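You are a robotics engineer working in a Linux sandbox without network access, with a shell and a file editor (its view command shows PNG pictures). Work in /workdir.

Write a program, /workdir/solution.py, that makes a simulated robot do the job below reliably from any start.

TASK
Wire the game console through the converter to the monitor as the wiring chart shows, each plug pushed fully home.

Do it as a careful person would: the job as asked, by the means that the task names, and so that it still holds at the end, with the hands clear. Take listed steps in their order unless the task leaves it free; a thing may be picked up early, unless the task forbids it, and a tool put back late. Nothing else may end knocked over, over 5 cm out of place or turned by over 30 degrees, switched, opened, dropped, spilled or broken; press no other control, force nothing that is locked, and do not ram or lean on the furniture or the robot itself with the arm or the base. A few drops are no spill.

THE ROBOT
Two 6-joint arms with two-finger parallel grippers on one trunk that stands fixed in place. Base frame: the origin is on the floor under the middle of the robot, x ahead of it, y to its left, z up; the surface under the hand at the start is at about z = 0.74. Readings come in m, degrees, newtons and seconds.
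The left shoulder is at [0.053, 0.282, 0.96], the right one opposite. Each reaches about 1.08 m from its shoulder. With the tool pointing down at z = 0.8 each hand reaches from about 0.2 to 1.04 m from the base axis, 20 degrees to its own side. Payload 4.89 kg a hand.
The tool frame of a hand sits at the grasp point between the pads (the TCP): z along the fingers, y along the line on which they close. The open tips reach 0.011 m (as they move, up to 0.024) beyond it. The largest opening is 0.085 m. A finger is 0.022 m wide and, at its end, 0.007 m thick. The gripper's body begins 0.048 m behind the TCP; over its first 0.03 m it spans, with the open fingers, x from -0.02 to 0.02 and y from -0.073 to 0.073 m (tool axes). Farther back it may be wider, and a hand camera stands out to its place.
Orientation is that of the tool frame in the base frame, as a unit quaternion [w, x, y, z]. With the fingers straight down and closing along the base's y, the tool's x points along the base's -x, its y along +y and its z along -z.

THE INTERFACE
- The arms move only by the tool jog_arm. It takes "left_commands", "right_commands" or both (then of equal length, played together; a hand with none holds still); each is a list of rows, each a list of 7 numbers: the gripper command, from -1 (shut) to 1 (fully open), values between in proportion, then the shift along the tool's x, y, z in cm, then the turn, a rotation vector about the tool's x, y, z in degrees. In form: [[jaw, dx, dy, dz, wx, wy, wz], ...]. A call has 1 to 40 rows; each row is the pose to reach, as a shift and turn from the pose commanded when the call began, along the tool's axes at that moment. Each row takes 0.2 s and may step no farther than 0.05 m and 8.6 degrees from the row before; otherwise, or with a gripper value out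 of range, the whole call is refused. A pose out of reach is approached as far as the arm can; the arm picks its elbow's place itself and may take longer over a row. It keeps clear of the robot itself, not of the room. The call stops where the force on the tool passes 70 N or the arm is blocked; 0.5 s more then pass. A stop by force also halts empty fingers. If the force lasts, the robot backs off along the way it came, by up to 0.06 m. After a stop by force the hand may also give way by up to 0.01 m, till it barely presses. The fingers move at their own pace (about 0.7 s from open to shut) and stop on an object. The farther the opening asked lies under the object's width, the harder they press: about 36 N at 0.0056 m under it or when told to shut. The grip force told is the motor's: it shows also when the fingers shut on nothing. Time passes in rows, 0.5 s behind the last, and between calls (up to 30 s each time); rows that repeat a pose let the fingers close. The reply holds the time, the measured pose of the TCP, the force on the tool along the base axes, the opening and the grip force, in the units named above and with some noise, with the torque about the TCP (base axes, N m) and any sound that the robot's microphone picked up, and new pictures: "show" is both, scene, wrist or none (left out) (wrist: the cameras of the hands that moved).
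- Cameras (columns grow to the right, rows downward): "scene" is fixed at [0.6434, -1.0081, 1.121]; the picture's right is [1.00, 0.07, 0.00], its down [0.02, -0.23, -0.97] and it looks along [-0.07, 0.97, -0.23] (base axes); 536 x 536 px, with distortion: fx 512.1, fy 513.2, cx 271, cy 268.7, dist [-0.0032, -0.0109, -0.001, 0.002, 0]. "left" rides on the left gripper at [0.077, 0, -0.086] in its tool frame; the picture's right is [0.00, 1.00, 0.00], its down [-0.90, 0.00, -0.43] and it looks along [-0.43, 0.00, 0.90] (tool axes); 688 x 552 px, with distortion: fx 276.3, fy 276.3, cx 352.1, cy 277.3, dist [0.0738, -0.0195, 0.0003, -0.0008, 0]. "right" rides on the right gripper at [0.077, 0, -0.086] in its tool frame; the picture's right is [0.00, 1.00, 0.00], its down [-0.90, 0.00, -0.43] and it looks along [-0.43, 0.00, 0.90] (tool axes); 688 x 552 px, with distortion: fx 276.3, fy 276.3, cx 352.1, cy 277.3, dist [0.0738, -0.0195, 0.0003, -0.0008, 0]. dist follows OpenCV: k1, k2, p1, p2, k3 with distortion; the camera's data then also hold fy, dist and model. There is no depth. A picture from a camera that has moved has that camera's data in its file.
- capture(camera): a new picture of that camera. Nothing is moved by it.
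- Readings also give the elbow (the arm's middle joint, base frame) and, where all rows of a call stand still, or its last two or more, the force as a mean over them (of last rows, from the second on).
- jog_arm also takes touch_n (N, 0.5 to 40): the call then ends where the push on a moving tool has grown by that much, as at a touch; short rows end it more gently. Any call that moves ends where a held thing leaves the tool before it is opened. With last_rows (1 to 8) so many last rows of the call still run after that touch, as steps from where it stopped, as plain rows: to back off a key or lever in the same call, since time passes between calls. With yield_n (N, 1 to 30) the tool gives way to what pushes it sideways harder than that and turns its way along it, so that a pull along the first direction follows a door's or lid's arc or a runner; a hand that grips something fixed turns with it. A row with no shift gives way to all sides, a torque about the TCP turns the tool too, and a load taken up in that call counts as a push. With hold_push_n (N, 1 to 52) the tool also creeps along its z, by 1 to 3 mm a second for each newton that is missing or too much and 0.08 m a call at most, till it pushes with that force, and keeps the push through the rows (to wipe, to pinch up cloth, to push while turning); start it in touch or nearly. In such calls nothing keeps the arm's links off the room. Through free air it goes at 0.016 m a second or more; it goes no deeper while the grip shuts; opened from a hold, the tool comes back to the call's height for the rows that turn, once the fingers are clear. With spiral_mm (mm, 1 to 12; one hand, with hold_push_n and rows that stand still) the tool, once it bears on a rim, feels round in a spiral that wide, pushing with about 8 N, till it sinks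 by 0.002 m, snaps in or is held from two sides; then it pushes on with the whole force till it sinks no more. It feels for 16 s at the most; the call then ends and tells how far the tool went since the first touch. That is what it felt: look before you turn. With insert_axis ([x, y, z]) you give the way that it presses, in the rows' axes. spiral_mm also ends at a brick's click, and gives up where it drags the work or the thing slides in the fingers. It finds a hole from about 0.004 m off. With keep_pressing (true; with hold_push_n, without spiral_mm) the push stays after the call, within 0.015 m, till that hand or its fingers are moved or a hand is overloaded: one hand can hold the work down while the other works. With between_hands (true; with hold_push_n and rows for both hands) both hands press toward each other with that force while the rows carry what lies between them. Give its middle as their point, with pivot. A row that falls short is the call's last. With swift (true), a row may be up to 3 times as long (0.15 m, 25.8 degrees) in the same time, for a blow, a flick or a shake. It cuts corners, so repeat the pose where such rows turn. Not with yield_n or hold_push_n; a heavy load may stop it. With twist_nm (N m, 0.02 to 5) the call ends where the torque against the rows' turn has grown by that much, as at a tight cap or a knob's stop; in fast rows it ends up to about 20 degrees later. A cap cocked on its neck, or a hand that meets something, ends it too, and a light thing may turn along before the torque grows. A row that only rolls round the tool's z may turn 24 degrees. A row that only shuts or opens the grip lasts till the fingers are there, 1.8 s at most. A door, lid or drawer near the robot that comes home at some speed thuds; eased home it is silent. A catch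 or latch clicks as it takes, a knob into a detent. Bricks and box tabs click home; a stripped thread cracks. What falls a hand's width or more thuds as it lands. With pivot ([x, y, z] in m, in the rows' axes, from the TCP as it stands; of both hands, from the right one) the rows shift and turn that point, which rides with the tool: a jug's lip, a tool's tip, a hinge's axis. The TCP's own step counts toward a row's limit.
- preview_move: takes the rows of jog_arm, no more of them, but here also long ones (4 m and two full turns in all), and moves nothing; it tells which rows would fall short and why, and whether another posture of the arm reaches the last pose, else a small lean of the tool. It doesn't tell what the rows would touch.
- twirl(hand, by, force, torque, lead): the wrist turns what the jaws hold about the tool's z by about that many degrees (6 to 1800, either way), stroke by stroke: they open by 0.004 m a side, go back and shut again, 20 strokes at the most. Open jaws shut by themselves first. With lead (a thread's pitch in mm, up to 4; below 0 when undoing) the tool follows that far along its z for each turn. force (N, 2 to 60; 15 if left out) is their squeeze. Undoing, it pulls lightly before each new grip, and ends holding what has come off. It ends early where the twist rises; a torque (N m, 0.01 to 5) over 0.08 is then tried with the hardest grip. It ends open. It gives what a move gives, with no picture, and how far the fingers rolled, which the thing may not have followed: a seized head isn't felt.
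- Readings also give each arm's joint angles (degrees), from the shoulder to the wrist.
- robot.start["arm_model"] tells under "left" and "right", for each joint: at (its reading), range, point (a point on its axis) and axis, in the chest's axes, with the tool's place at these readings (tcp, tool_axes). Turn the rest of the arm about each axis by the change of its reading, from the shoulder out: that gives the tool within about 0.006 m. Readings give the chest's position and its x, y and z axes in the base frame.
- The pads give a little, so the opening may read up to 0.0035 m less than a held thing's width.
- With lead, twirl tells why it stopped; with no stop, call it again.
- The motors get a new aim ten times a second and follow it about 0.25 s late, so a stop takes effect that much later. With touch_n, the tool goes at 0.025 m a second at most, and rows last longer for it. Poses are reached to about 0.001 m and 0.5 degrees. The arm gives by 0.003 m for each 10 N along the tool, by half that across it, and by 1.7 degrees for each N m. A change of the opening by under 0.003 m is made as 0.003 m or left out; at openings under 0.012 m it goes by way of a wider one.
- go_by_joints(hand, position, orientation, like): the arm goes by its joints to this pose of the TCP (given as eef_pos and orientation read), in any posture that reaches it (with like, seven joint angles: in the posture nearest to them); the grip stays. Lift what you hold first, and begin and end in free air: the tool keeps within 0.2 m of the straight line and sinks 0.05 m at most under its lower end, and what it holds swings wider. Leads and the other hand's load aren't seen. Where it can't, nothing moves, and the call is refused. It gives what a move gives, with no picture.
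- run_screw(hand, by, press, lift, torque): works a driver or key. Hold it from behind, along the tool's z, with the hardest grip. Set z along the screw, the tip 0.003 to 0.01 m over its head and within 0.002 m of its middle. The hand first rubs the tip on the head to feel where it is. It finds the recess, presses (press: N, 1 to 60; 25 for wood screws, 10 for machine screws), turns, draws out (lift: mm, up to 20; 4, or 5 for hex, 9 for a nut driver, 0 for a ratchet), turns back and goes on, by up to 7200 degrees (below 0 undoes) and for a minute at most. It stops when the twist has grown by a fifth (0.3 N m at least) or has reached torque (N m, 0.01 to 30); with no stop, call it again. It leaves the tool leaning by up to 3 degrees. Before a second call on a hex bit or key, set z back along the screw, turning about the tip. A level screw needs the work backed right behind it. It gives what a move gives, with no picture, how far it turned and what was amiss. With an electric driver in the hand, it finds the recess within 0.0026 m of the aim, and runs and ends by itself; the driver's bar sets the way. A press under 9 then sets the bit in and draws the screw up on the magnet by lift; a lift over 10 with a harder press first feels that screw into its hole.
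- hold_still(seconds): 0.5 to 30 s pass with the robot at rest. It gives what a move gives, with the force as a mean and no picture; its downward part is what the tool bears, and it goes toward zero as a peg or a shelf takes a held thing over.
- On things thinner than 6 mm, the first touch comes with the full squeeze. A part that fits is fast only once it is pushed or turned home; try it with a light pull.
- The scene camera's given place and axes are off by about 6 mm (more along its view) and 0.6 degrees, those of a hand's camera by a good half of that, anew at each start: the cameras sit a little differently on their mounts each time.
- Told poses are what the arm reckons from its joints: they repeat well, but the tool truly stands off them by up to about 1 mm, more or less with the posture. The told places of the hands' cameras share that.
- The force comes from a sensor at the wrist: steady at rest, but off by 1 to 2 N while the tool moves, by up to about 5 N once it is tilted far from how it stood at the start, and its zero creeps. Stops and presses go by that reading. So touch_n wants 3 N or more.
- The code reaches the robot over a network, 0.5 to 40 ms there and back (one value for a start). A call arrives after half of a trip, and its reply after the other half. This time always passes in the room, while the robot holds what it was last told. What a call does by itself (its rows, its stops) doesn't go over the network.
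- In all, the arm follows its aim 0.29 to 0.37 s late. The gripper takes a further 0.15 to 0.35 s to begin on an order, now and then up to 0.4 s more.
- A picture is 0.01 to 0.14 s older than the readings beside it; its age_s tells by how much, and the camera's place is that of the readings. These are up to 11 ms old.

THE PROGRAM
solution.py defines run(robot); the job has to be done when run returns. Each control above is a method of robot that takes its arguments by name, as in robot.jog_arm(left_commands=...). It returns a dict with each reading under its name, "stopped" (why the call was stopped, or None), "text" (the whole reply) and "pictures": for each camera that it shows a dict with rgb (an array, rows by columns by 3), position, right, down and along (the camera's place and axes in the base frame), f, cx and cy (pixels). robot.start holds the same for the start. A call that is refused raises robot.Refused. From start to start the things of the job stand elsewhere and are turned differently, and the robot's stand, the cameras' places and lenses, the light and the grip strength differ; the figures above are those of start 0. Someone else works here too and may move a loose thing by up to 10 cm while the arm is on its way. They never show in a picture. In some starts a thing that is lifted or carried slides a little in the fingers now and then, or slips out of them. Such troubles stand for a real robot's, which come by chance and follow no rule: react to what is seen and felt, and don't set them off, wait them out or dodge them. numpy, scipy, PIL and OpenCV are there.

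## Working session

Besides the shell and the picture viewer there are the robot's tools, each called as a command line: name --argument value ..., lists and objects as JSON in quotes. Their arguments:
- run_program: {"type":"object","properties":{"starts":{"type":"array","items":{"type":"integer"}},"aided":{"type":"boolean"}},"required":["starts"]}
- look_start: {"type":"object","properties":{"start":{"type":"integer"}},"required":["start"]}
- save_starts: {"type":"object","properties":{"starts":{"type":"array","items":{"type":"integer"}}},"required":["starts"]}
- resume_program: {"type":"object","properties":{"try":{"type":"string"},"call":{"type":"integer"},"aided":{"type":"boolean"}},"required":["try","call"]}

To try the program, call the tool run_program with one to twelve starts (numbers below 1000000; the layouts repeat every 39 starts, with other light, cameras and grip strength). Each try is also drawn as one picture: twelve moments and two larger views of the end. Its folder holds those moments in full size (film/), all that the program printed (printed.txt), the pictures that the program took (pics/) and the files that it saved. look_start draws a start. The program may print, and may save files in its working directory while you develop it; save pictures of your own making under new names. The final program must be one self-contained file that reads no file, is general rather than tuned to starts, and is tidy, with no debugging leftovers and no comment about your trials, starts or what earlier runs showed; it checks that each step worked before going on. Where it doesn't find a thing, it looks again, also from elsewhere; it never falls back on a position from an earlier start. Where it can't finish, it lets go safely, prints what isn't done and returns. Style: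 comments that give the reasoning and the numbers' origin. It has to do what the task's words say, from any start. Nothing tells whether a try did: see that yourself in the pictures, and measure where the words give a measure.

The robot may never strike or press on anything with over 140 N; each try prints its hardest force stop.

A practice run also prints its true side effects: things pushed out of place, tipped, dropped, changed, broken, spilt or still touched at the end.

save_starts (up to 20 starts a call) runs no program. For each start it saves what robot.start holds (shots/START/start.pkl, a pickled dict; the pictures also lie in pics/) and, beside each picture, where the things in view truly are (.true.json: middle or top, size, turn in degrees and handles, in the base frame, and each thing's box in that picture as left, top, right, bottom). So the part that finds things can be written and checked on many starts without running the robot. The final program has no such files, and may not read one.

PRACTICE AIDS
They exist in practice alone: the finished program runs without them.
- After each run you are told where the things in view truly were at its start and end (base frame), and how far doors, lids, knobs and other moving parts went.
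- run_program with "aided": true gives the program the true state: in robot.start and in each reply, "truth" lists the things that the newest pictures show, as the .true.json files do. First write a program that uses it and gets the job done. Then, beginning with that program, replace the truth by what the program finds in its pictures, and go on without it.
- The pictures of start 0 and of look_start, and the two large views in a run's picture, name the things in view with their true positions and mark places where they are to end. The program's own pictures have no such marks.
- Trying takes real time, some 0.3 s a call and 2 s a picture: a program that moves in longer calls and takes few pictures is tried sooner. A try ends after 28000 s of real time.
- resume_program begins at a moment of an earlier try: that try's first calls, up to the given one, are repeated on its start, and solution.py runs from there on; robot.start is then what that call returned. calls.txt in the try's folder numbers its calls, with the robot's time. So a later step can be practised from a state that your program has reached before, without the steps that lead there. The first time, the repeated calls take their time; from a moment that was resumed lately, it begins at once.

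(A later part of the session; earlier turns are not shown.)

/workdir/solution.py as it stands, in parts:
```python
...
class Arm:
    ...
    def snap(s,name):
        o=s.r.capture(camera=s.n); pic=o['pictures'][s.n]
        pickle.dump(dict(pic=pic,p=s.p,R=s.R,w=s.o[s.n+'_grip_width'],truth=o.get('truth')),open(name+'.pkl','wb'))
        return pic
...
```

```bash
cd /workdir; cat > src/p0_head.py <<'E'
"""Wire the game console through the converter to the monitor.

Lengths are in millimetres and angles in degrees, in the robot's base frame
unless a comment says otherwise.
"""
from dataclasses import dataclass, replace

import cv2
import numpy as np
from PIL import Image, ImageDraw, ImageFont
from scipy import ndimage, optimize
from scipy.spatial.transform import Rotation

TABLE = 740.0   # height of the bench top
UP = np.array([0.0, 0.0, 1.0])


# ------------------------------------------------------------------ geometry

def ahead(heading):
    """Level unit vector of a heading (0 is the base's x, 90 its y)."""
    return np.array([np.cos(np.radians(heading)), np.sin(np.radians(heading)), 0.0])


def bearing(vector):
    return np.degrees(np.arctan2(vector[1], vector[0]))


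def wrap(angle):
    return (angle + 180.0) % 360.0 - 180.0


def at_height(point, z):
    return np.array([point[0], point[1], z], float)


def turn(axes, angles):
    return Rotation.from_euler(axes, angles, degrees=True).as_matrix()


def lattice(*ranges):
    """All combinations of the given values, one to a row."""
    return np.stack(np.meshgrid(*ranges, indexing='ij'), -1).reshape(-1, len(ranges))


def disc(radius):
    size = 2 * int(round(radius)) + 1
    return cv2.getStructuringElement(cv2.MORPH_ELLIPSE, (size, size))


def sample(image, pixels, outside=0.0):
    """Values of a one-channel picture at (column, row) places."""
    return ndimage.map_coordinates(image, [pixels[..., 1], pixels[..., 0]],
                                   order=1, cval=outside)
E
cat > src/p1_hand.py <<'E'


# ------------------------------------------------- the gripper and its camera

FULL_OPENING = 85.0


def tip_reach(opening):
    """How far the fingertips stand beyond the TCP: 24 when shut, less as they
    swing out on links of 57.15 that are upright at an opening of 9.8."""
    return 24.0 - 57.15 + np.sqrt(57.15 ** 2 - (opening / 2 - 4.9) ** 2)


def gripper_parts(opening):
    """The gripper as convex parts, each an array of corners in the tool frame."""
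    half, tip = opening / 2, tip_reach(opening)
    inner = np.array([half + 7.8, tip - 47.5])   # the finger's two hinges
    outer = inner + [17.9, -6.5]
    swing = np.radians(41.1) - np.arcsin((half - 4.9) / 57.15)
    elbow = [30.6 + 31.7 * np.cos(swing - 0.12), -86.6 + 31.7 * np.sin(swing - 0.12)]
    ring = np.array([ahead(a)[:2] for a in range(0, 360, 45)])

    def link(a, b, radius):
        return np.vstack([a + radius * ring, b + radius * ring])

    def slab(y0, y1, z0, z1):
        return lattice([y0, y1], [z0, z1])

    side = [(slab(half, half + 7.5, tip - 37.5, tip), 11),         # pad
            (slab(half + 7, half + 14, tip - 45, tip - 7), 7.5),   # finger's back
            (link(inner, outer, 8), 14),
            (link([12.7, -80], inner, 7.5), 18),
            (link(elbow, outer, 10), 18),
            (slab(0, 15, -90, -49), 14),                           # palm
            (np.array([[0, -52], [17, -54], [38, -66], [38, -90], [0, -90]]), 23)]
    return [np.array([[x, sign * y, z] for y, z in outline for x in (-depth, depth)], float)
            for outline, depth in side for sign in (1, -1)]


class Camera:
    """A lens at a place; its axes are the picture's right, down and along."""

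    def __init__(self, picture, place, axes):
        self.place, self.axes = place, axes
        self.matrix = np.array([[picture['f'], 0, picture['cx']],
                                [0, picture.get('fy', picture['f']), picture['cy']],
                                [0, 0, 1]])
        self.distortion = np.array(picture.get('dist', np.zeros(5)), float)
        self.shape = picture['rgb'].shape[:2]

    def project(self, points):
        """Pixels of points; those behind or far beside the lens land far outside."""
        seen = (points - self.place) @ self.axes
        depth = np.maximum(seen[..., 2], 1.0)
        x, y = seen[..., 0] / depth, seen[..., 1] / depth
        k1, k2, p1, p2, k3 = self.distortion
        r2 = np.minimum(x * x + y * y, 3.0)   # the polynomial holds to the corners only
        gain = 1 + r2 * (k1 + r2 * (k2 + r2 * k3))
        u = x * gain + 2 * p1 * x * y + p2 * (r2 + 2 * x * x)
        v = y * gain + 2 * p2 * x * y + p1 * (r2 + 2 * y * y)
        return np.stack([u, v], -1) * np.diag(self.matrix)[:2] + self.matrix[:2, 2]

    def on_level(self, pixels, z):
        """Where the rays of pixels meet the level plane at height z."""
        flat = cv2.undistortPoints(np.asarray(pixels, float).reshape(-1, 1, 2),
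                                   self.matrix, self.distortion).reshape(-1, 2)
        rays = np.c_[flat, np.ones(len(flat))] @ self.axes.T
        return self.place + rays * ((z - self.place[2]) / np.minimum(rays[:, 2:], -1e-3))

    def resample(self, image, points):
        """The picture's values at a two-dimensional grid of points."""
        pixels = np.clip(self.project(points), -9, 9999).astype(np.float32)
        return cv2.remap(image, pixels, None, cv2.INTER_LINEAR)

    def cover(self, parts):
        """Mask of the pixels that convex parts cover."""
        mask = np.zeros(self.shape, np.uint8)
        for corners in parts:
            pixels = np.clip(self.project(corners), -4000, 4000).astype(np.int32)
            cv2.fillConvexPoly(mask, cv2.convexHull(pixels), 1)
        return mask


# Straight edges of the open gripper's outline as its camera sees it (tool frame,
# side of positive y): the pad's end, its lower and far edge, the inner link and
# two edges of the palm. The background lies to the right of each as it runs.
OUTLINE = np.array([[[11.0, 48.0, 7.2], [11.0, 43.0, 7.2]],
                    [[7.0, 42.45, 10.15], [-6.0, 42.45, 10.15]],
                    [[-10.65, 42.5, 5.0], [-10.65, 42.5, -22.0]],
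                    [[17.35, 31.0, -47.73], [17.43, 19.0, -61.77]],
                    [[11.0, 13.5, -49.35], [11.0, 8.5, -49.35]],
                    [[10.95, 6.3, -49.72], [10.86, 1.3, -51.02]]])
MOUNT_PLACE = np.array([76.8, 0.0, -86.2])   # the camera's nominal place and axes
MOUNT_AXES = turn('zy', [90, -25.48])


def calibrate_mount(pictures):
    """The camera's true place and axes in the tool frame, from pictures with
    the fingers open. The told ones are off by some 3 mm, twice what a socket
    forgives; the gripper's own outline fixes them to a few tenths."""
    points, tangents = [], []
    for (start, end), count in zip(OUTLINE, (5, 6, 14, 14, 6, 5)):
        for mirror in (np.array([1, 1, 1]), np.array([1, -1, 1])):
            steps = (np.arange(count)[:, None] + 0.5) / count
            points.append((start + steps * (end - start)) * mirror)
            tangents.append(np.tile((end - start) * mirror * mirror[1], (count, 1)))
    points, tangents = np.vstack(points), np.vstack(tangents)

    def mounted(error):
        twist = Rotation.from_rotvec(error[3:6], degrees=True).as_matrix()
        return Camera(pictures[0], MOUNT_PLACE + error[:3], MOUNT_AXES @ twist)

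    camera = mounted(np.zeros(6))
    along = camera.project(points + 0.01 * tangents) - camera.project(points)
    outward = along[:, ::-1] * [-1, 1] / np.linalg.norm(along, axis=1)[:, None]
    greys = [ndimage.gaussian_filter(p['rgb'].mean(2), 0.7) for p in pictures]

    # First the shift with the best dark-to-bright step all round the outline.
    shifts = lattice(np.arange(-8, 8.1, 0.8), np.arange(-6.4, 6.5, 0.8), np.arange(-11, 11.1, 1.0))
    pixels = camera.project(points - shifts[:, None])
    contrast = 0
    for grey in greys:
        soft = ndimage.gaussian_filter(np.sqrt(grey), 1.2)
        step = sample(soft, pixels + 3 * outward) - sample(soft, pixels - 3 * outward)
        contrast = contrast + np.clip(step, -1, 3).sum(1)
    error = np.r_[shifts[np.argmax(contrast)], np.zeros(4)]

    # Then all six freedoms, and a seventh for blur that fattens the outline.
    spread = np.array([2.4, 1.8, 3.5, 0.22, 0.22, 0.22, 0.2])
    for reach in (5.0, 3.5, 2.0):
        pixels = mounted(error).project(points)
        offsets = np.arange(-reach, reach + 0.01, 0.25)
        lines = pixels[:, None] + offsets[:, None] * outward[:, None]
        edges, weights = [], []
        for grey in greys:
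            slope = sample(grey, lines + outward[:, None]) - sample(grey, lines - outward[:, None])
            peak, height = slope.argmax(1), slope.max(1)
            crest = np.maximum(slope - height[:, None] / 2, 0) * (abs(offsets - offsets[peak, None]) < 2)
            edges.append(pixels + outward * (crest @ offsets / (crest.sum(1) + 1e-9))[:, None])
            weights.append((height > 18) & (peak > 0) & (peak < len(offsets) - 1))
        edges, weights = np.array(edges), np.array(weights) / (0.2 * np.sqrt(len(greys)))

        def misfit(trial):
            gaps = ((edges - mounted(trial).project(points)) * outward).sum(-1) - trial[6]
            return np.r_[(gaps * weights).ravel(), trial / spread]

        error = optimize.least_squares(misfit, error, loss='soft_l1').x
    camera = mounted(error)
    return camera.place, camera.axes


class View(Camera):
    """A picture of a hand camera, placed by the tool's pose and the mount."""

    def __init__(self, picture, tcp, tool_axes, mount, opening):
        super().__init__(picture, tcp + tool_axes @ mount[0], tool_axes @ mount[1])
        self.tcp, self.tool_axes, self.opening = tcp, tool_axes, opening
        self.rgb = picture['rgb'].astype(np.float32)
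        own = self.cover([tcp + part @ tool_axes.T for part in gripper_parts(opening)])
        self.clear = cv2.dilate(own, disc(3)) == 0   # where the hand is not in the way
E
cat > build.sh <<'E'
#!/bin/bash
# build.sh [dev-part]: concatenates the parts
cd /workdir; cat src/p[0-9]*.py > sol.py
if [ -n "$1" ]; then cat sol.py "$@" > solution.py; fi
E
chmod +x build.sh; ./build.sh
cat > tools/ds.py <<'E'
import sys,glob,pickle,os; sys.path.insert(0,'/workdir')
from sol import *
def load(f): return pickle.load(open(f,'rb'))
def save(f,im): cv2.imwrite(f,np.clip(im,0,255).astype(np.uint8)[...,::-1] if im.ndim==3 else np.clip(im,0,255).astype(np.uint8))
_m={}
def mount(s,n):
    f=f'/workdir/view/mount_{s}_{n}.pkl'
    if not os.path.exists(f):
        g=[load(f'/workdir/shots/{s}/start.pkl')['pictures'][n]]
        if 1<=s<=12: g+=[load(f)['pic'] for f in sorted(glob.glob(f'/workdir/runs/007_start{s}/{n[0].upper()}_*.pkl')) if 'shut' not in f][:2]
        pickle.dump(calibrate_mount(g),open(f,'wb'))
    return load(f)
def oldview(f,s,n):
    d=load(f); return View(d['pic'],d['p']*1000,d['R'],mount(s,n),d['w']*1000)
def tile(ims,cols):
    h=max(i.shape[0] for i in ims); w=max(i.shape[1] for i in ims)
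    ims=[np.pad(i if i.ndim==3 else np.dstack([i]*3),((0,h-i.shape[0]),(0,w-i.shape[1]),(0,0))) for i in ims]
    while len(ims)%cols: ims.append(ims[0]*0)
    return np.vstack([np.hstack(ims[i:i+cols]) for i in range(0,len(ims),cols)])
def text(im,t,p=(4,14),c=(255,0,255),sc=.5):
    im=np.ascontiguousarray(np.clip(im,0,255).astype(np.uint8)); cv2.putText(im,str(t),p,0,sc,c,1); return im
E
cat > tools/t2.py <<'E'
from ds import *
import time
print(MOUNT_AXES.T)
X=np.load('view/X3.npy'); D=[]
for s in range(39):
  for j,n in enumerate(('left','right')):
    t=time.time(); p,R=mount(s,n); x=np.r_[p-MOUNT_PLACE,Rotation.from_matrix(MOUNT_AXES.T@R).as_rotvec(degrees=True)]; D.append(x-X[2*s+j,:6])
print(time.time()-t,np.round(np.abs(D).max(0),2),np.round(np.std(D,0),2))
ims=[]
for f,s,n in [('runs/007_start3/L_a.pkl',3,'left'),('runs/007_start3/R_shut.pkl',3,'right'),('runs/006_start0/video1_pre.pkl',0,'right'),('runs/006_start0/screen1_pre.pkl',0,'right'),('runs/006_start0/sound1_pre.pkl',0,'right'),('runs/006_start0/power2_held.pkl',0,'right')]:
    v=oldview(f,s,n); im=((v.rgb/255)**.6*255).astype(np.uint8); im[v.clear^(cv2.erode(v.clear.astype(np.uint8),disc(1))>0)]=(255,0,0); ims.append(im)
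save('view/a.png',tile(ims,3))
E
python tools/t2.py
```

```text
[[ 1.66533454e-16  1.00000000e+00  8.32667268e-17]
 [-9.02735506e-01  1.66533454e-16 -4.30196009e-01]
 [-4.30196009e-01 -2.77555756e-17  9.02735506e-01]]
0.17110538482666016 [4.73 1.38 1.2  2.65 0.53 0.29] [0.94 0.36 0.2  0.51 0.14 0.07]
```

View /workdir/view/a.png

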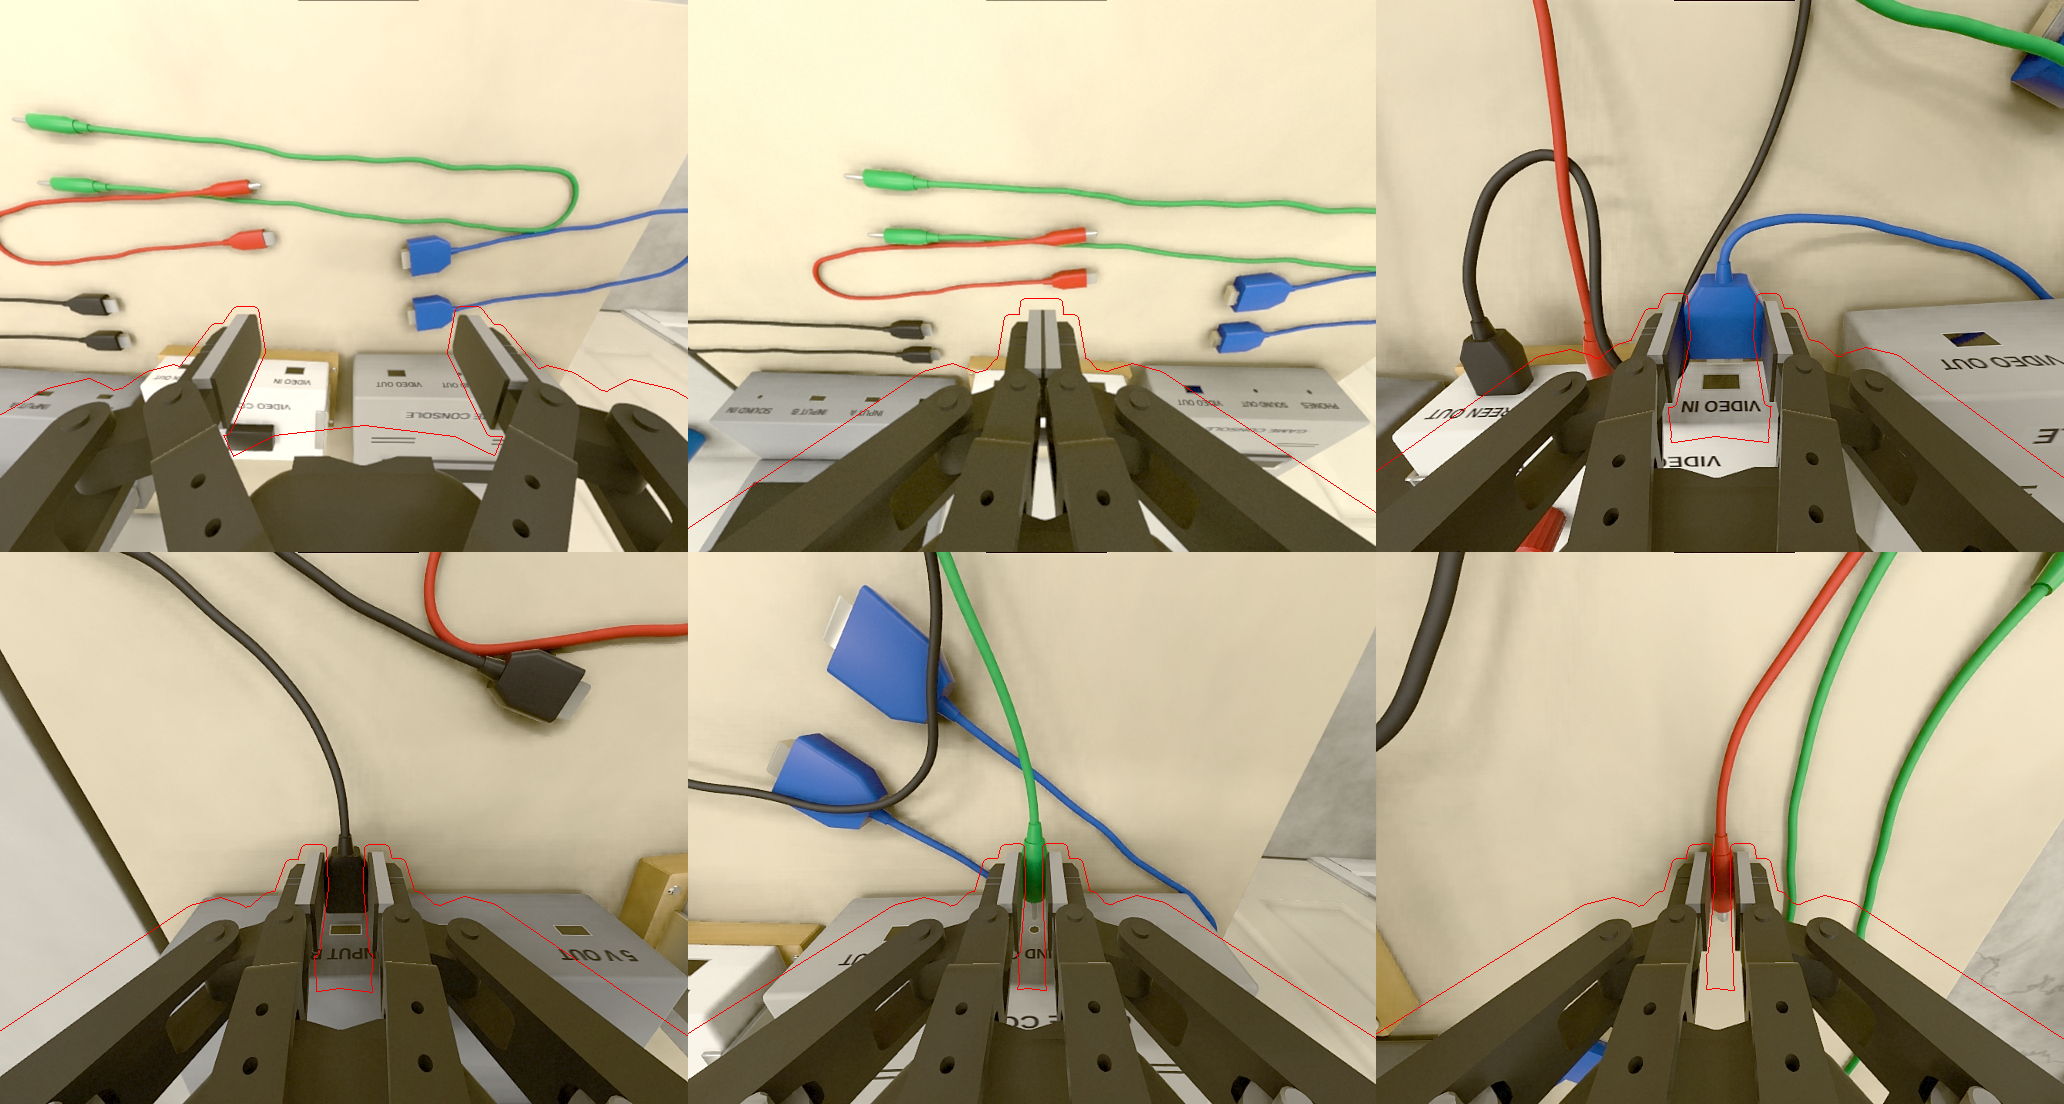

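```bash
cd /workdir; python - <<'E'
s=open('src/p1_hand.py').read()
s=s.replace("""            (link(inner, outer, 8), 14),
            (link([12.7, -80], inner, 7.5), 18),
            (link(elbow, outer, 10), 18),
            (slab(0, 15, -90, -49), 14),                           # palm
            (np.array([[0, -52], [17, -54], [38, -66], [38, -90], [0, -90]]), 23)]""",
"""            (link(inner, outer, 8), 9),
            (link([12.7, -80], inner, 7.5), 17.5),
            (link(elbow, outer, 8), 13.5),
            (slab(0, 15, -90, -49), 11.5),                         # palm
            (np.array([[0, -55], [15, -56], [38, -72], [38, -90], [0, -90]]), 19)]""")
s=s.replace("""            return np.r_[(gaps * weights).ravel(), trial / spread]

        error = optimize.least_squares(misfit, error, loss='soft_l1').x""",
"""            return np.r_[(tempered(gaps, 0.5) * weights).ravel(), trial / spread]

        error = optimize.least_squares(misfit, error).x""")
open('src/p1_hand.py','w').write(s)
s=open('src/p0_head.py').read()
s+='''

def tempered(misfits, scale):
    """Misfits flattened beyond a scale, so that outliers do not pull a fit."""
    return np.sign(misfits) * scale * np.sqrt(np.log1p((misfits / scale) ** 2))
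'''
open('src/p0_head.py','w').write(s)
E
./build.sh; rm view/mount_*; sed -i 's/^print(time.time()-t,/print([(i,np.round(d,1).tolist()) for i,d in enumerate(D) if abs(d).max()>.6]);print(time.time()-t,/' tools/t2.py; python tools/t2.py
```

```text
[[ 1.66533454e-16  1.00000000e+00  8.32667268e-17]
 [-9.02735506e-01  1.66533454e-16 -4.30196009e-01]
 [-4.30196009e-01 -2.77555756e-17  9.02735506e-01]]
[(7, [4.4, 0.6, 1.0, -2.4, -0.3, 0.1]), (19, [1.6, -0.8, 0.1, -0.7, 0.3, -0.2]), (21, [3.5, -0.5, 0.5, -1.8, 0.2, -0.1]), (34, [1.2, 0.5, 0.1, -0.6, -0.2, 0.1]), (42, [2.2, 1.3, 0.4, -1.1, -0.5, 0.2]), (46, [2.0, 1.0, 0.3, -1.0, -0.4, 0.1]), (56, [3.5, 0.1, 0.8, -1.9, -0.1, -0.0]), (57, [1.4, -0.9, 0.2, -0.7, 0.4, -0.2]), (69, [1.7, -0.8, 0.3, -0.8, 0.3, -0.1]), (72, [1.3, 0.7, 0.1, -0.6, -0.3, 0.1]), (74, [2.4, 1.4, 0.4, -1.2, -0.6, 0.3])]
0.1921238899230957 [4.44 1.44 0.98 2.38 0.56 0.3 ] [0.87 0.33 0.16 0.46 0.13 0.06]
```

```bash
cd /workdir; python - <<'E'
s=open('src/p1_hand.py').read()
s=s.replace("""                    [[17.35, 31.0, -47.73], [17.43, 19.0, -61.77]],
""","").replace("(5, 6, 14, 14, 6, 5)","(5, 8, 14, 8, 8)").replace("the pad's end, its lower and far edge, the inner link and\n# two edges of the palm. The","the pad's end, its lower and its far edge, and two\n# edges of the palm. The")
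open('src/p1_hand.py','w').write(s)
E
./build.sh; rm view/mount_*; python tools/t2.py; cat > tools/t3.py <<'E'
from ds import *
E=[]
for s in range(39):
  for n in('left','right'):
    p,R=mount(s,n); E.append(np.r_[p-MOUNT_PLACE,Rotation.from_matrix(MOUNT_AXES.T@R).as_rotvec(degrees=True)])
print(np.round(np.mean(E,0),2),np.round(np.std(E,0),2))
# fronts of start 0
out=[]
for nm,f,c,h in [('con','c0',(602-125*np.cos(np.radians(49)),251-125*np.sin(np.radians(49))),49),('con','b0',(602-125*np.cos(np.radians(49)),251-125*np.sin(np.radians(49))),49),('conv','c1',(700.7,19.8),45),('conv','b1',(700.7,19.8),45),('mon','c2',(865,-134),37.7),('mon','b2',(865,-134),37.7)]:
    v=oldview(f'runs/003_start0/{f}.pkl',0,'right')
    r,z=np.meshgrid(np.arange(-120,120,1/7),np.arange(66,10,-1/7))
    P=np.array([*c,TABLE])+r[...,None]*ahead(h-90)+z[...,None]*UP
    out.append(v.resample(v.rgb,P)[:300])
save('view/a.png',tile(out,1))
E
python tools/t3.py; head -c 1500 runs/003_start0/solution.py | tail -c 10; sed -n '/^def run/,$p' runs/003_start0/solution.py
```

```text
[[ 1.66533454e-16  1.00000000e+00  8.32667268e-17]
 [-9.02735506e-01  1.66533454e-16 -4.30196009e-01]
 [-4.30196009e-01 -2.77555756e-17  9.02735506e-01]]
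[(8, [-1.3, -0.3, -0.2, 0.7, 0.1, -0.0]), (16, [-0.9, -0.5, -0.1, 0.4, 0.2, -0.1]), (48, [-0.8, -0.4, -0.1, 0.4, 0.1, -0.1]), (69, [5.4, -2.2, 5.9, -0.2, -0.1, -0.1]), (77, [-0.6, 0.7, -0.0, 0.2, -0.3, 0.1])]
0.1942610740661621 [5.38 2.23 5.93 0.67 0.28 0.12] [0.67 0.3  0.67 0.16 0.06 0.03]
[ 0.33 -0.26  0.09 -0.05  0.07 -0.04] [2.48 1.76 3.59 0.18 0.16 0.23]
     returdef run(robot):
    L=Arm(robot,'left'); Rr=Arm(robot,'right')
    print(json.dumps(robot.start.get('truth'))[:3000])
    h=49.
    u=np.array([np.cos(np.radians(h)),np.sin(np.radians(h)),0]); v=np.array([-u[1],u[0],0]); z=np.array([0,0,1.])
    c=np.array([0.602,0.251,0.74])-u*0.125
    Rr.go(Rr.p+np.array([-0.1,-0.25,0]))
    L.go(c-u*0.10-v*0.2+z*0.3,toolR(h,0)); L.snap('a0')
    for i,off in enumerate([-0.0,-0.2,-0.42]):
        L.go(c-u*0.12+v*off+z*0.15,toolR(h,30)); L.snap(f'b{i}')
        L.go(c-u*0.06+v*off+z*0.06,toolR(h,30)); o=L.snap(f'c{i}')
        print(robot.capture(camera='scene')['text'])
        L.go(c-u*0.12+v*off+z*0.15,toolR(h,30))
    L.go(c-u*0.10-v*0.2+z*0.25,toolR(h,0))
    for i,(p,hh) in enumerate([([0.51,0.045],-81),([0.635,-0.252],-72),([0.594,-0.075],155),([0.743,-0.123],122)]):
        if i==2:
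            L.go(L.p,toolR(0))
            L.go(np.array([0.5,0.3,1.05]),toolR(0))
            L=Rr
            L.go(np.array([*p,1.0]),toolR(60))
        L.go(np.array([*p,0.9]),toolR(hh,0))
        L.go(np.array([*p,0.79]),toolR(hh,0)); L.snap(f'p{i}')
        L.go(np.array([*p,0.9]),toolR(hh,0))Traceback (most recent call last):
  File "/workdir/tools/t3.py", line 10, in <module>
    v=oldview(f'runs/003_start0/{f}.pkl',0,'right')
  File "/workdir/tools/ds.py", line 14, in oldview
    d=load(f); return View(d['pic'],d['p']*1000,d['R'],mount(s,n),d['w']*1000)
                                                                  ~^^^^^
KeyError: 'w'
```

View /workdir/view/a.png

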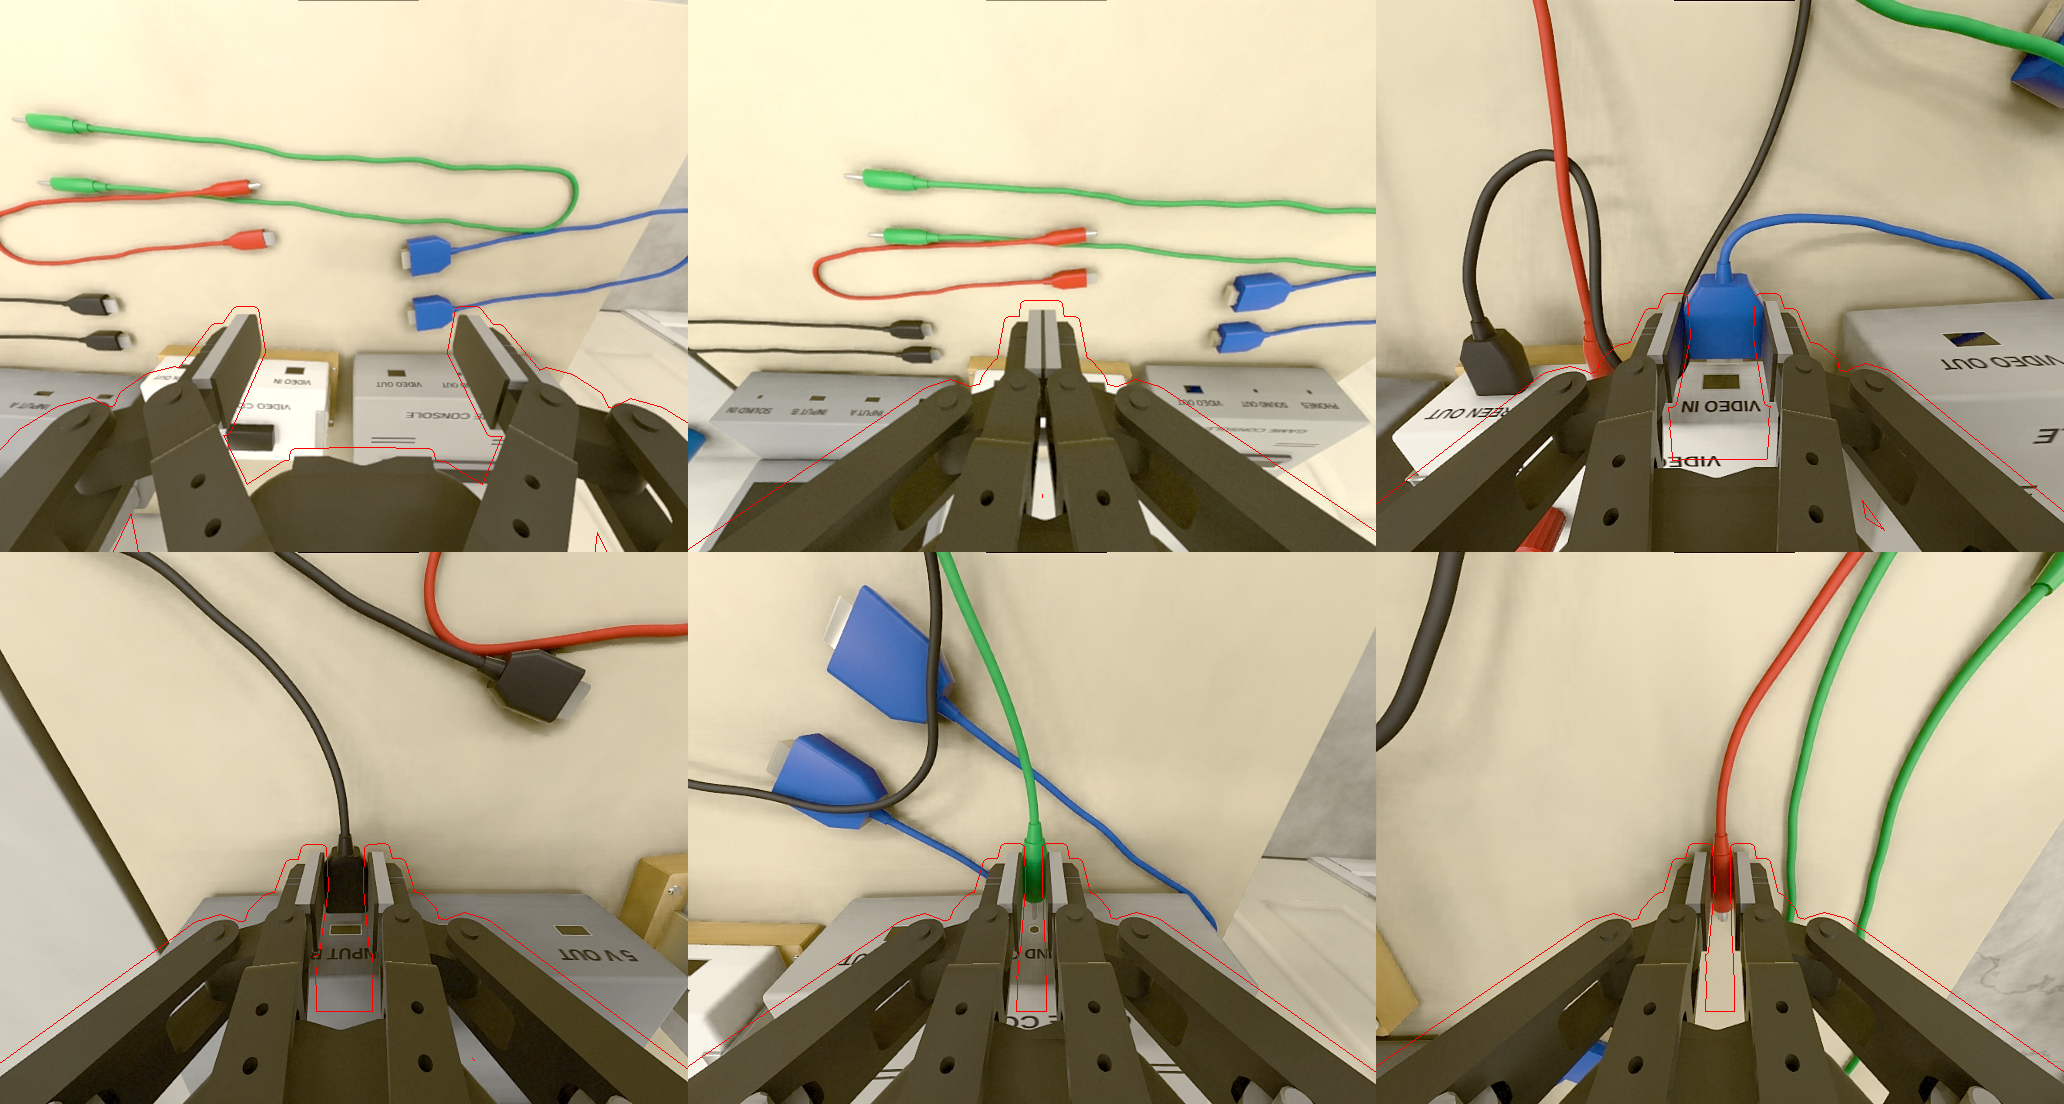

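```bash
cd /workdir; sed -i "s/d\['w'\]\*1000/d.get('w',.085)*1000/" tools/ds.py; sed -i "s/pkl',0,'right')/pkl',0,'left')/" tools/t3.py; python tools/t3.py
```

```text
[ 0.33 -0.26  0.09 -0.05  0.07 -0.04] [2.48 1.76 3.59 0.18 0.16 0.23]
```

View /workdir/view/a.png

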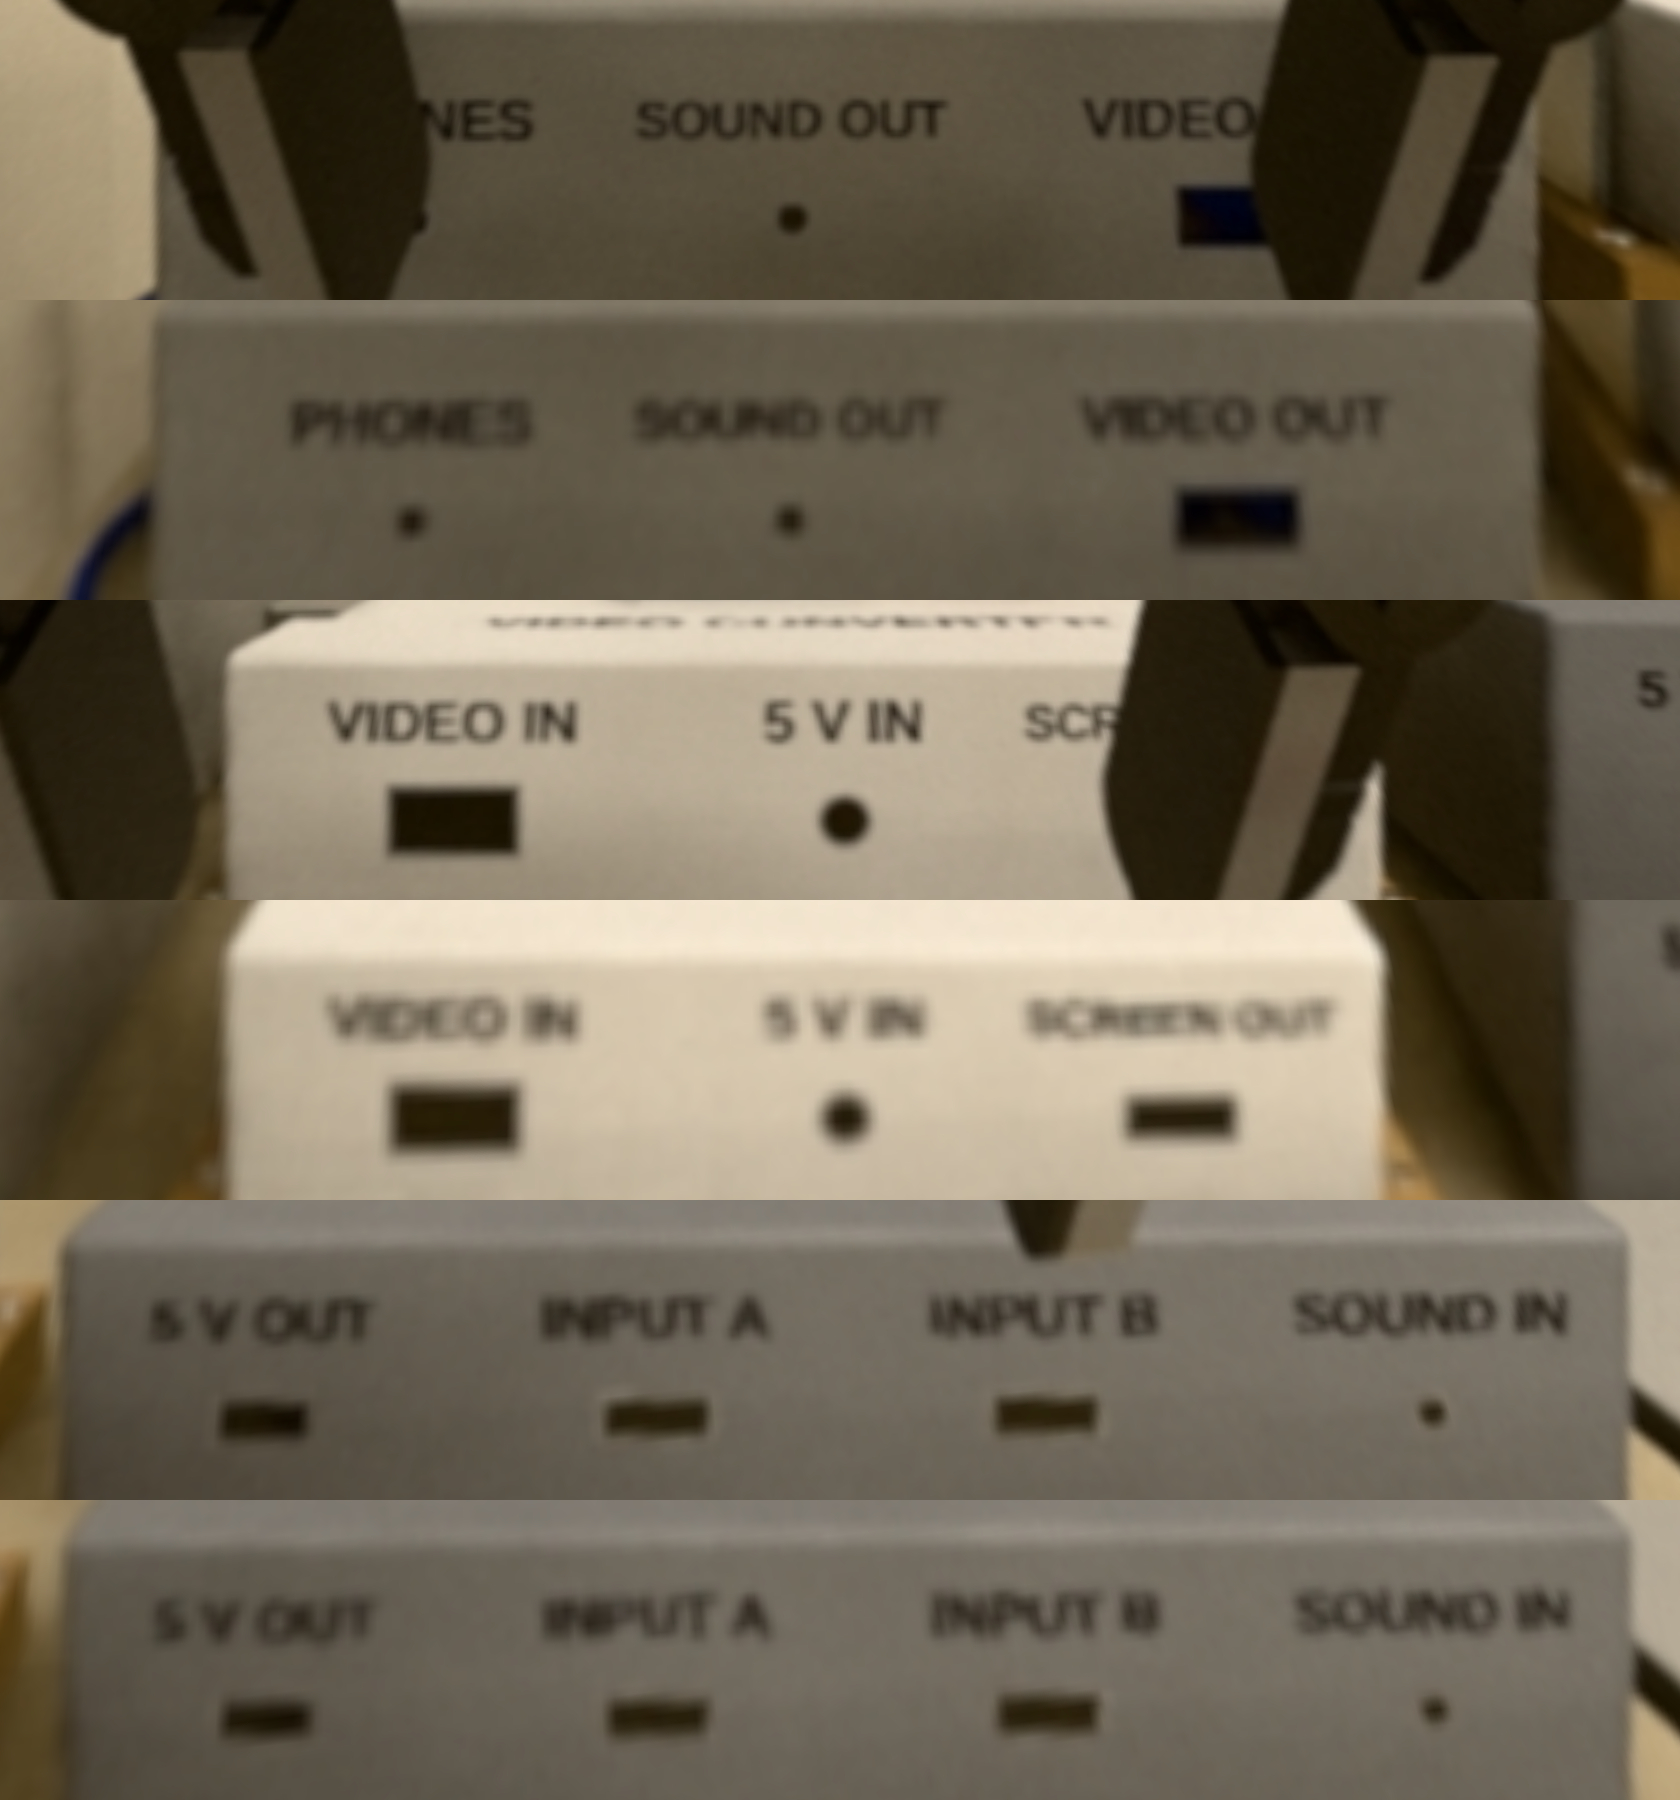

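```bash
cd /workdir; cat > tools/t4.py <<'E'
from ds import *
import json
TR={}
for s in range(39):
    d=load(f'shots/{s}/start.pkl'); T={}
    for f in glob.glob(f'shots/{s}/pics/*.true.json'):
        for t in json.load(open(f))['things']: T[(t['name'],tuple(t.get('centre',t.get('top',[0]))))]=t
    T=list(T.values()); TR[s]=T
    def g(n):
        t=[t for t in T if t['name']==n]; return t[0] if t else None
    c=g('game console'); m=g('rig monitor')
    def fr(t,k): return None if t is None else (np.round(np.array(t['centre'][:2])*1000-k*ahead(t['yaw']+90)[:2]).astype(int).tolist(),int(t['yaw']+90))
    pl=np.array([t['centre'][:2] for t in T if 'plug' in t['name']])*1000
    print(s,'L',np.round(np.array(d['left_eef_pos'])*1000).astype(int).tolist(),'R',np.round(np.array(d['right_eef_pos'])*1000).astype(int).tolist(),fr(c,125),fr(m,75),len(pl),int(np.linalg.norm(pl-[60,-420],axis=1).min()),int(np.linalg.norm(pl-[60,-420],axis=1).max()))
pickle.dump(TR,open('view/TR.pkl','wb'))
print(set(t['name'] for T in TR.values() for t in T))
E
python tools/t4.py
```

```text
0 L [589, 261, 1090] R [602, -206, 1107] ([520, 157], 49) None 8 576 766
1 L [664, 214, 1025] R [519, -356, 1020] ([588, 82], 43) None 8 504 812
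2 L [692, 335, 1048] R [539, -154, 1101] ([512, 221], 47) None 8 498 734
3 L [543, 304, 1020] R [538, -160, 1083] ([544, 238], 49) None 8 646 843
4 L [504, 436, 1078] R [558, -56, 1066] ([553, 320], 49) None 8 624 834
5 L [501, 251, 1069] R [519, -213, 1074] ([627, 196], 49) None 8 608 823
6 L [617, 371, 1093] R [533, -174, 1095] ([587, 213], 49) None 8 599 797
7 L [621, 268, 1092] R [644, -220, 1035] ([640, 192], 47) None 8 635 795
8 L [639, 331, 1043] R [649, -216, 1054] ([557, 180], 50) ([870, -129], 37) 8 515 751
9 L [528, 188, 1097] R [586, -316, 1109] ([548, 181], 45) None 8 564 760
10 L [498, 257, 1088] R [519, -212, 1105] ([510, 208], 45) None 8 528 770
11 L [571, 177, 1028] R [660, -454, 1081] ([595, 95], 33) None 8 584 732
12 L [569, 182, 1046] R [582, -330, 1048] ([540, 106], 47) None 8 537 711
13 L [567, 436, 1006] R [606, -87, 1049] ([509, 277], 44) ([839, -25], 40) 8 562 777
14 L [501, 250, 1096] R [558, -232, 1042] None ([825, -75], -19) 8 674 831
15 L [635, 235, 1038] R [513, -226, 1018] ([569, 193], 44) None 8 582 729
16 L [682, 302, 1042] R [521, -209, 1021] ([537, 166], 48) None 8 521 763
17 L [552, 97, 1084] R [523, -371, 1024] ([534, 105], 48) None 8 497 761
18 L [599, 223, 1049] R [503, -247, 1113] ([545, 177], 45) None 8 538 743
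19 L [678, 280, 1042] R [514, -224, 1082] ([570, 194], 48) None 8 588 813
20 L [554, 217, 1064] R [651, -339, 1043] ([579, 205], 45) None 8 497 771
21 L [616, 353, 1029] R [583, -236, 1079] ([531, 233], 44) None 8 530 720
22 L [643, 279, 1034] R [646, -215, 1027] ([556, 197], 35) ([861, -129], 42) 8 529 741
23 L [554, 229, 1025] R [627, -292, 1112] ([545, 240], 49) None 8 497 738
24 L [650, 326, 1070] R [663, -268, 1036] ([576, 199], 47) ([860, -62], 9) 8 568 757
25 L [614, 280, 1069] R [524, -200, 1043] ([546, 186], 38) None 8 594 840
26 L [583, 394, 1065] R [570, -237, 1018] ([703, 241], -3) ([697, -212], -2) 8 566 816
27 L [534, 170, 1044] R [592, -296, 1090] ([633, 197], 39) None 8 642 812
28 L [588, 254, 1043] R [584, -348, 1093] ([571, 128], 44) None 8 606 748
29 L [498, 257, 1095] R [517, -216, 1104] ([635, 271], 49) None 8 672 855
30 L [558, -52, 1046] R [413, -582, 1032] ([525, -150], -6) ([642, -523], -1) 8 230 532
31 L [510, 336, 1058] R [554, -87, 1011] ([583, 284], 44) None 8 604 789
32 L [535, 289, 1110] R [528, -189, 1073] ([510, 213], 45) None 8 513 708
33 L [591, 242, 1091] R [578, -210, 1038] ([556, 187], 41) ([850, -146], 42) 8 541 721
34 L [556, -63, 1028] R [431, -534, 1005] ([510, -160], 0) ([532, -608], -2) 8 208 468
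35 L [635, 329, 1019] R [511, -230, 1081] ([559, 183], 50) None 8 574 781
36 L [556, 67, 1084] R [627, -468, 1022] ([560, 50], 47) None 8 524 759
37 L [560, -2, 1019] R [387, -525, 1030] ([517, -159], 0) ([498, -611], 6) 8 208 391
38 L [548, 286, 1099] R [526, -194, 1108] ([556, 260], 42) None 8 575 756
{'screen lead plug', 'sound lead plug', 'screen lead', 'rig monitor', 'video lead plug', 'power lead plug', 'video lead', 'light switch rocker', 'game console', 'door lever', 'sound lead', 'power lead'}
```

```bash
cd /workdir; cat > tools/t5.py <<'E'
from ds import *
TR=load('view/TR.pkl')
C={}
for s in range(1,13):
  for f in glob.glob(f'runs/007_start{s}/[LR]_*.pkl'):
    if 'over' in f: continue
    v=oldview(f,s,'left' if '/L_' in f else 'right')
    for t in TR[s]:
      if 'plug' in t['name']:
        p=np.array(t['centre'])*1000; d=v.place-p; ang=np.degrees(np.arccos(d[2]/np.linalg.norm(d)))
        uv=v.project(p)
        if 30<uv[0]<650 and 30<uv[1]<290: C.setdefault((t['name'],t['size'][0]),[]).append((ang,d[2],f,s,t,v))
rows=[]
for k,L in sorted(C.items()):
    L.sort(key=lambda a:a[0]+a[1]*.05)
    for ang,h,f,s,t,v in L[:3]:
        a,b=np.meshgrid(np.arange(-42,33,1/8),np.arange(22,-22,-1/8)); hd=t['yaw']+90
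        P=np.array(t['centre'])*1000+a[...,None]*ahead(hd)+b[...,None]*ahead(hd+90)
        im=text((v.resample(v.rgb,P)/255)**.7*255,f'{s} {ang:.0f} {h:.0f} {t["size"]}')
        for x in range(-40,33,5): cv2.line(im,((x+42)*8,330 if x%10 else 310),((x+42)*8,352),(0,0,0) if x else (255,0,0),1)
        for y in range(-20,21,5): cv2.line(im,(0,(22-y)*8),(10 if y%10 else 25,(22-y)*8),(0,0,0),1)
        rows.append(im)
save('view/a.png',tile(rows,3))
E
python tools/t5.py
```

```text
(no output)
```

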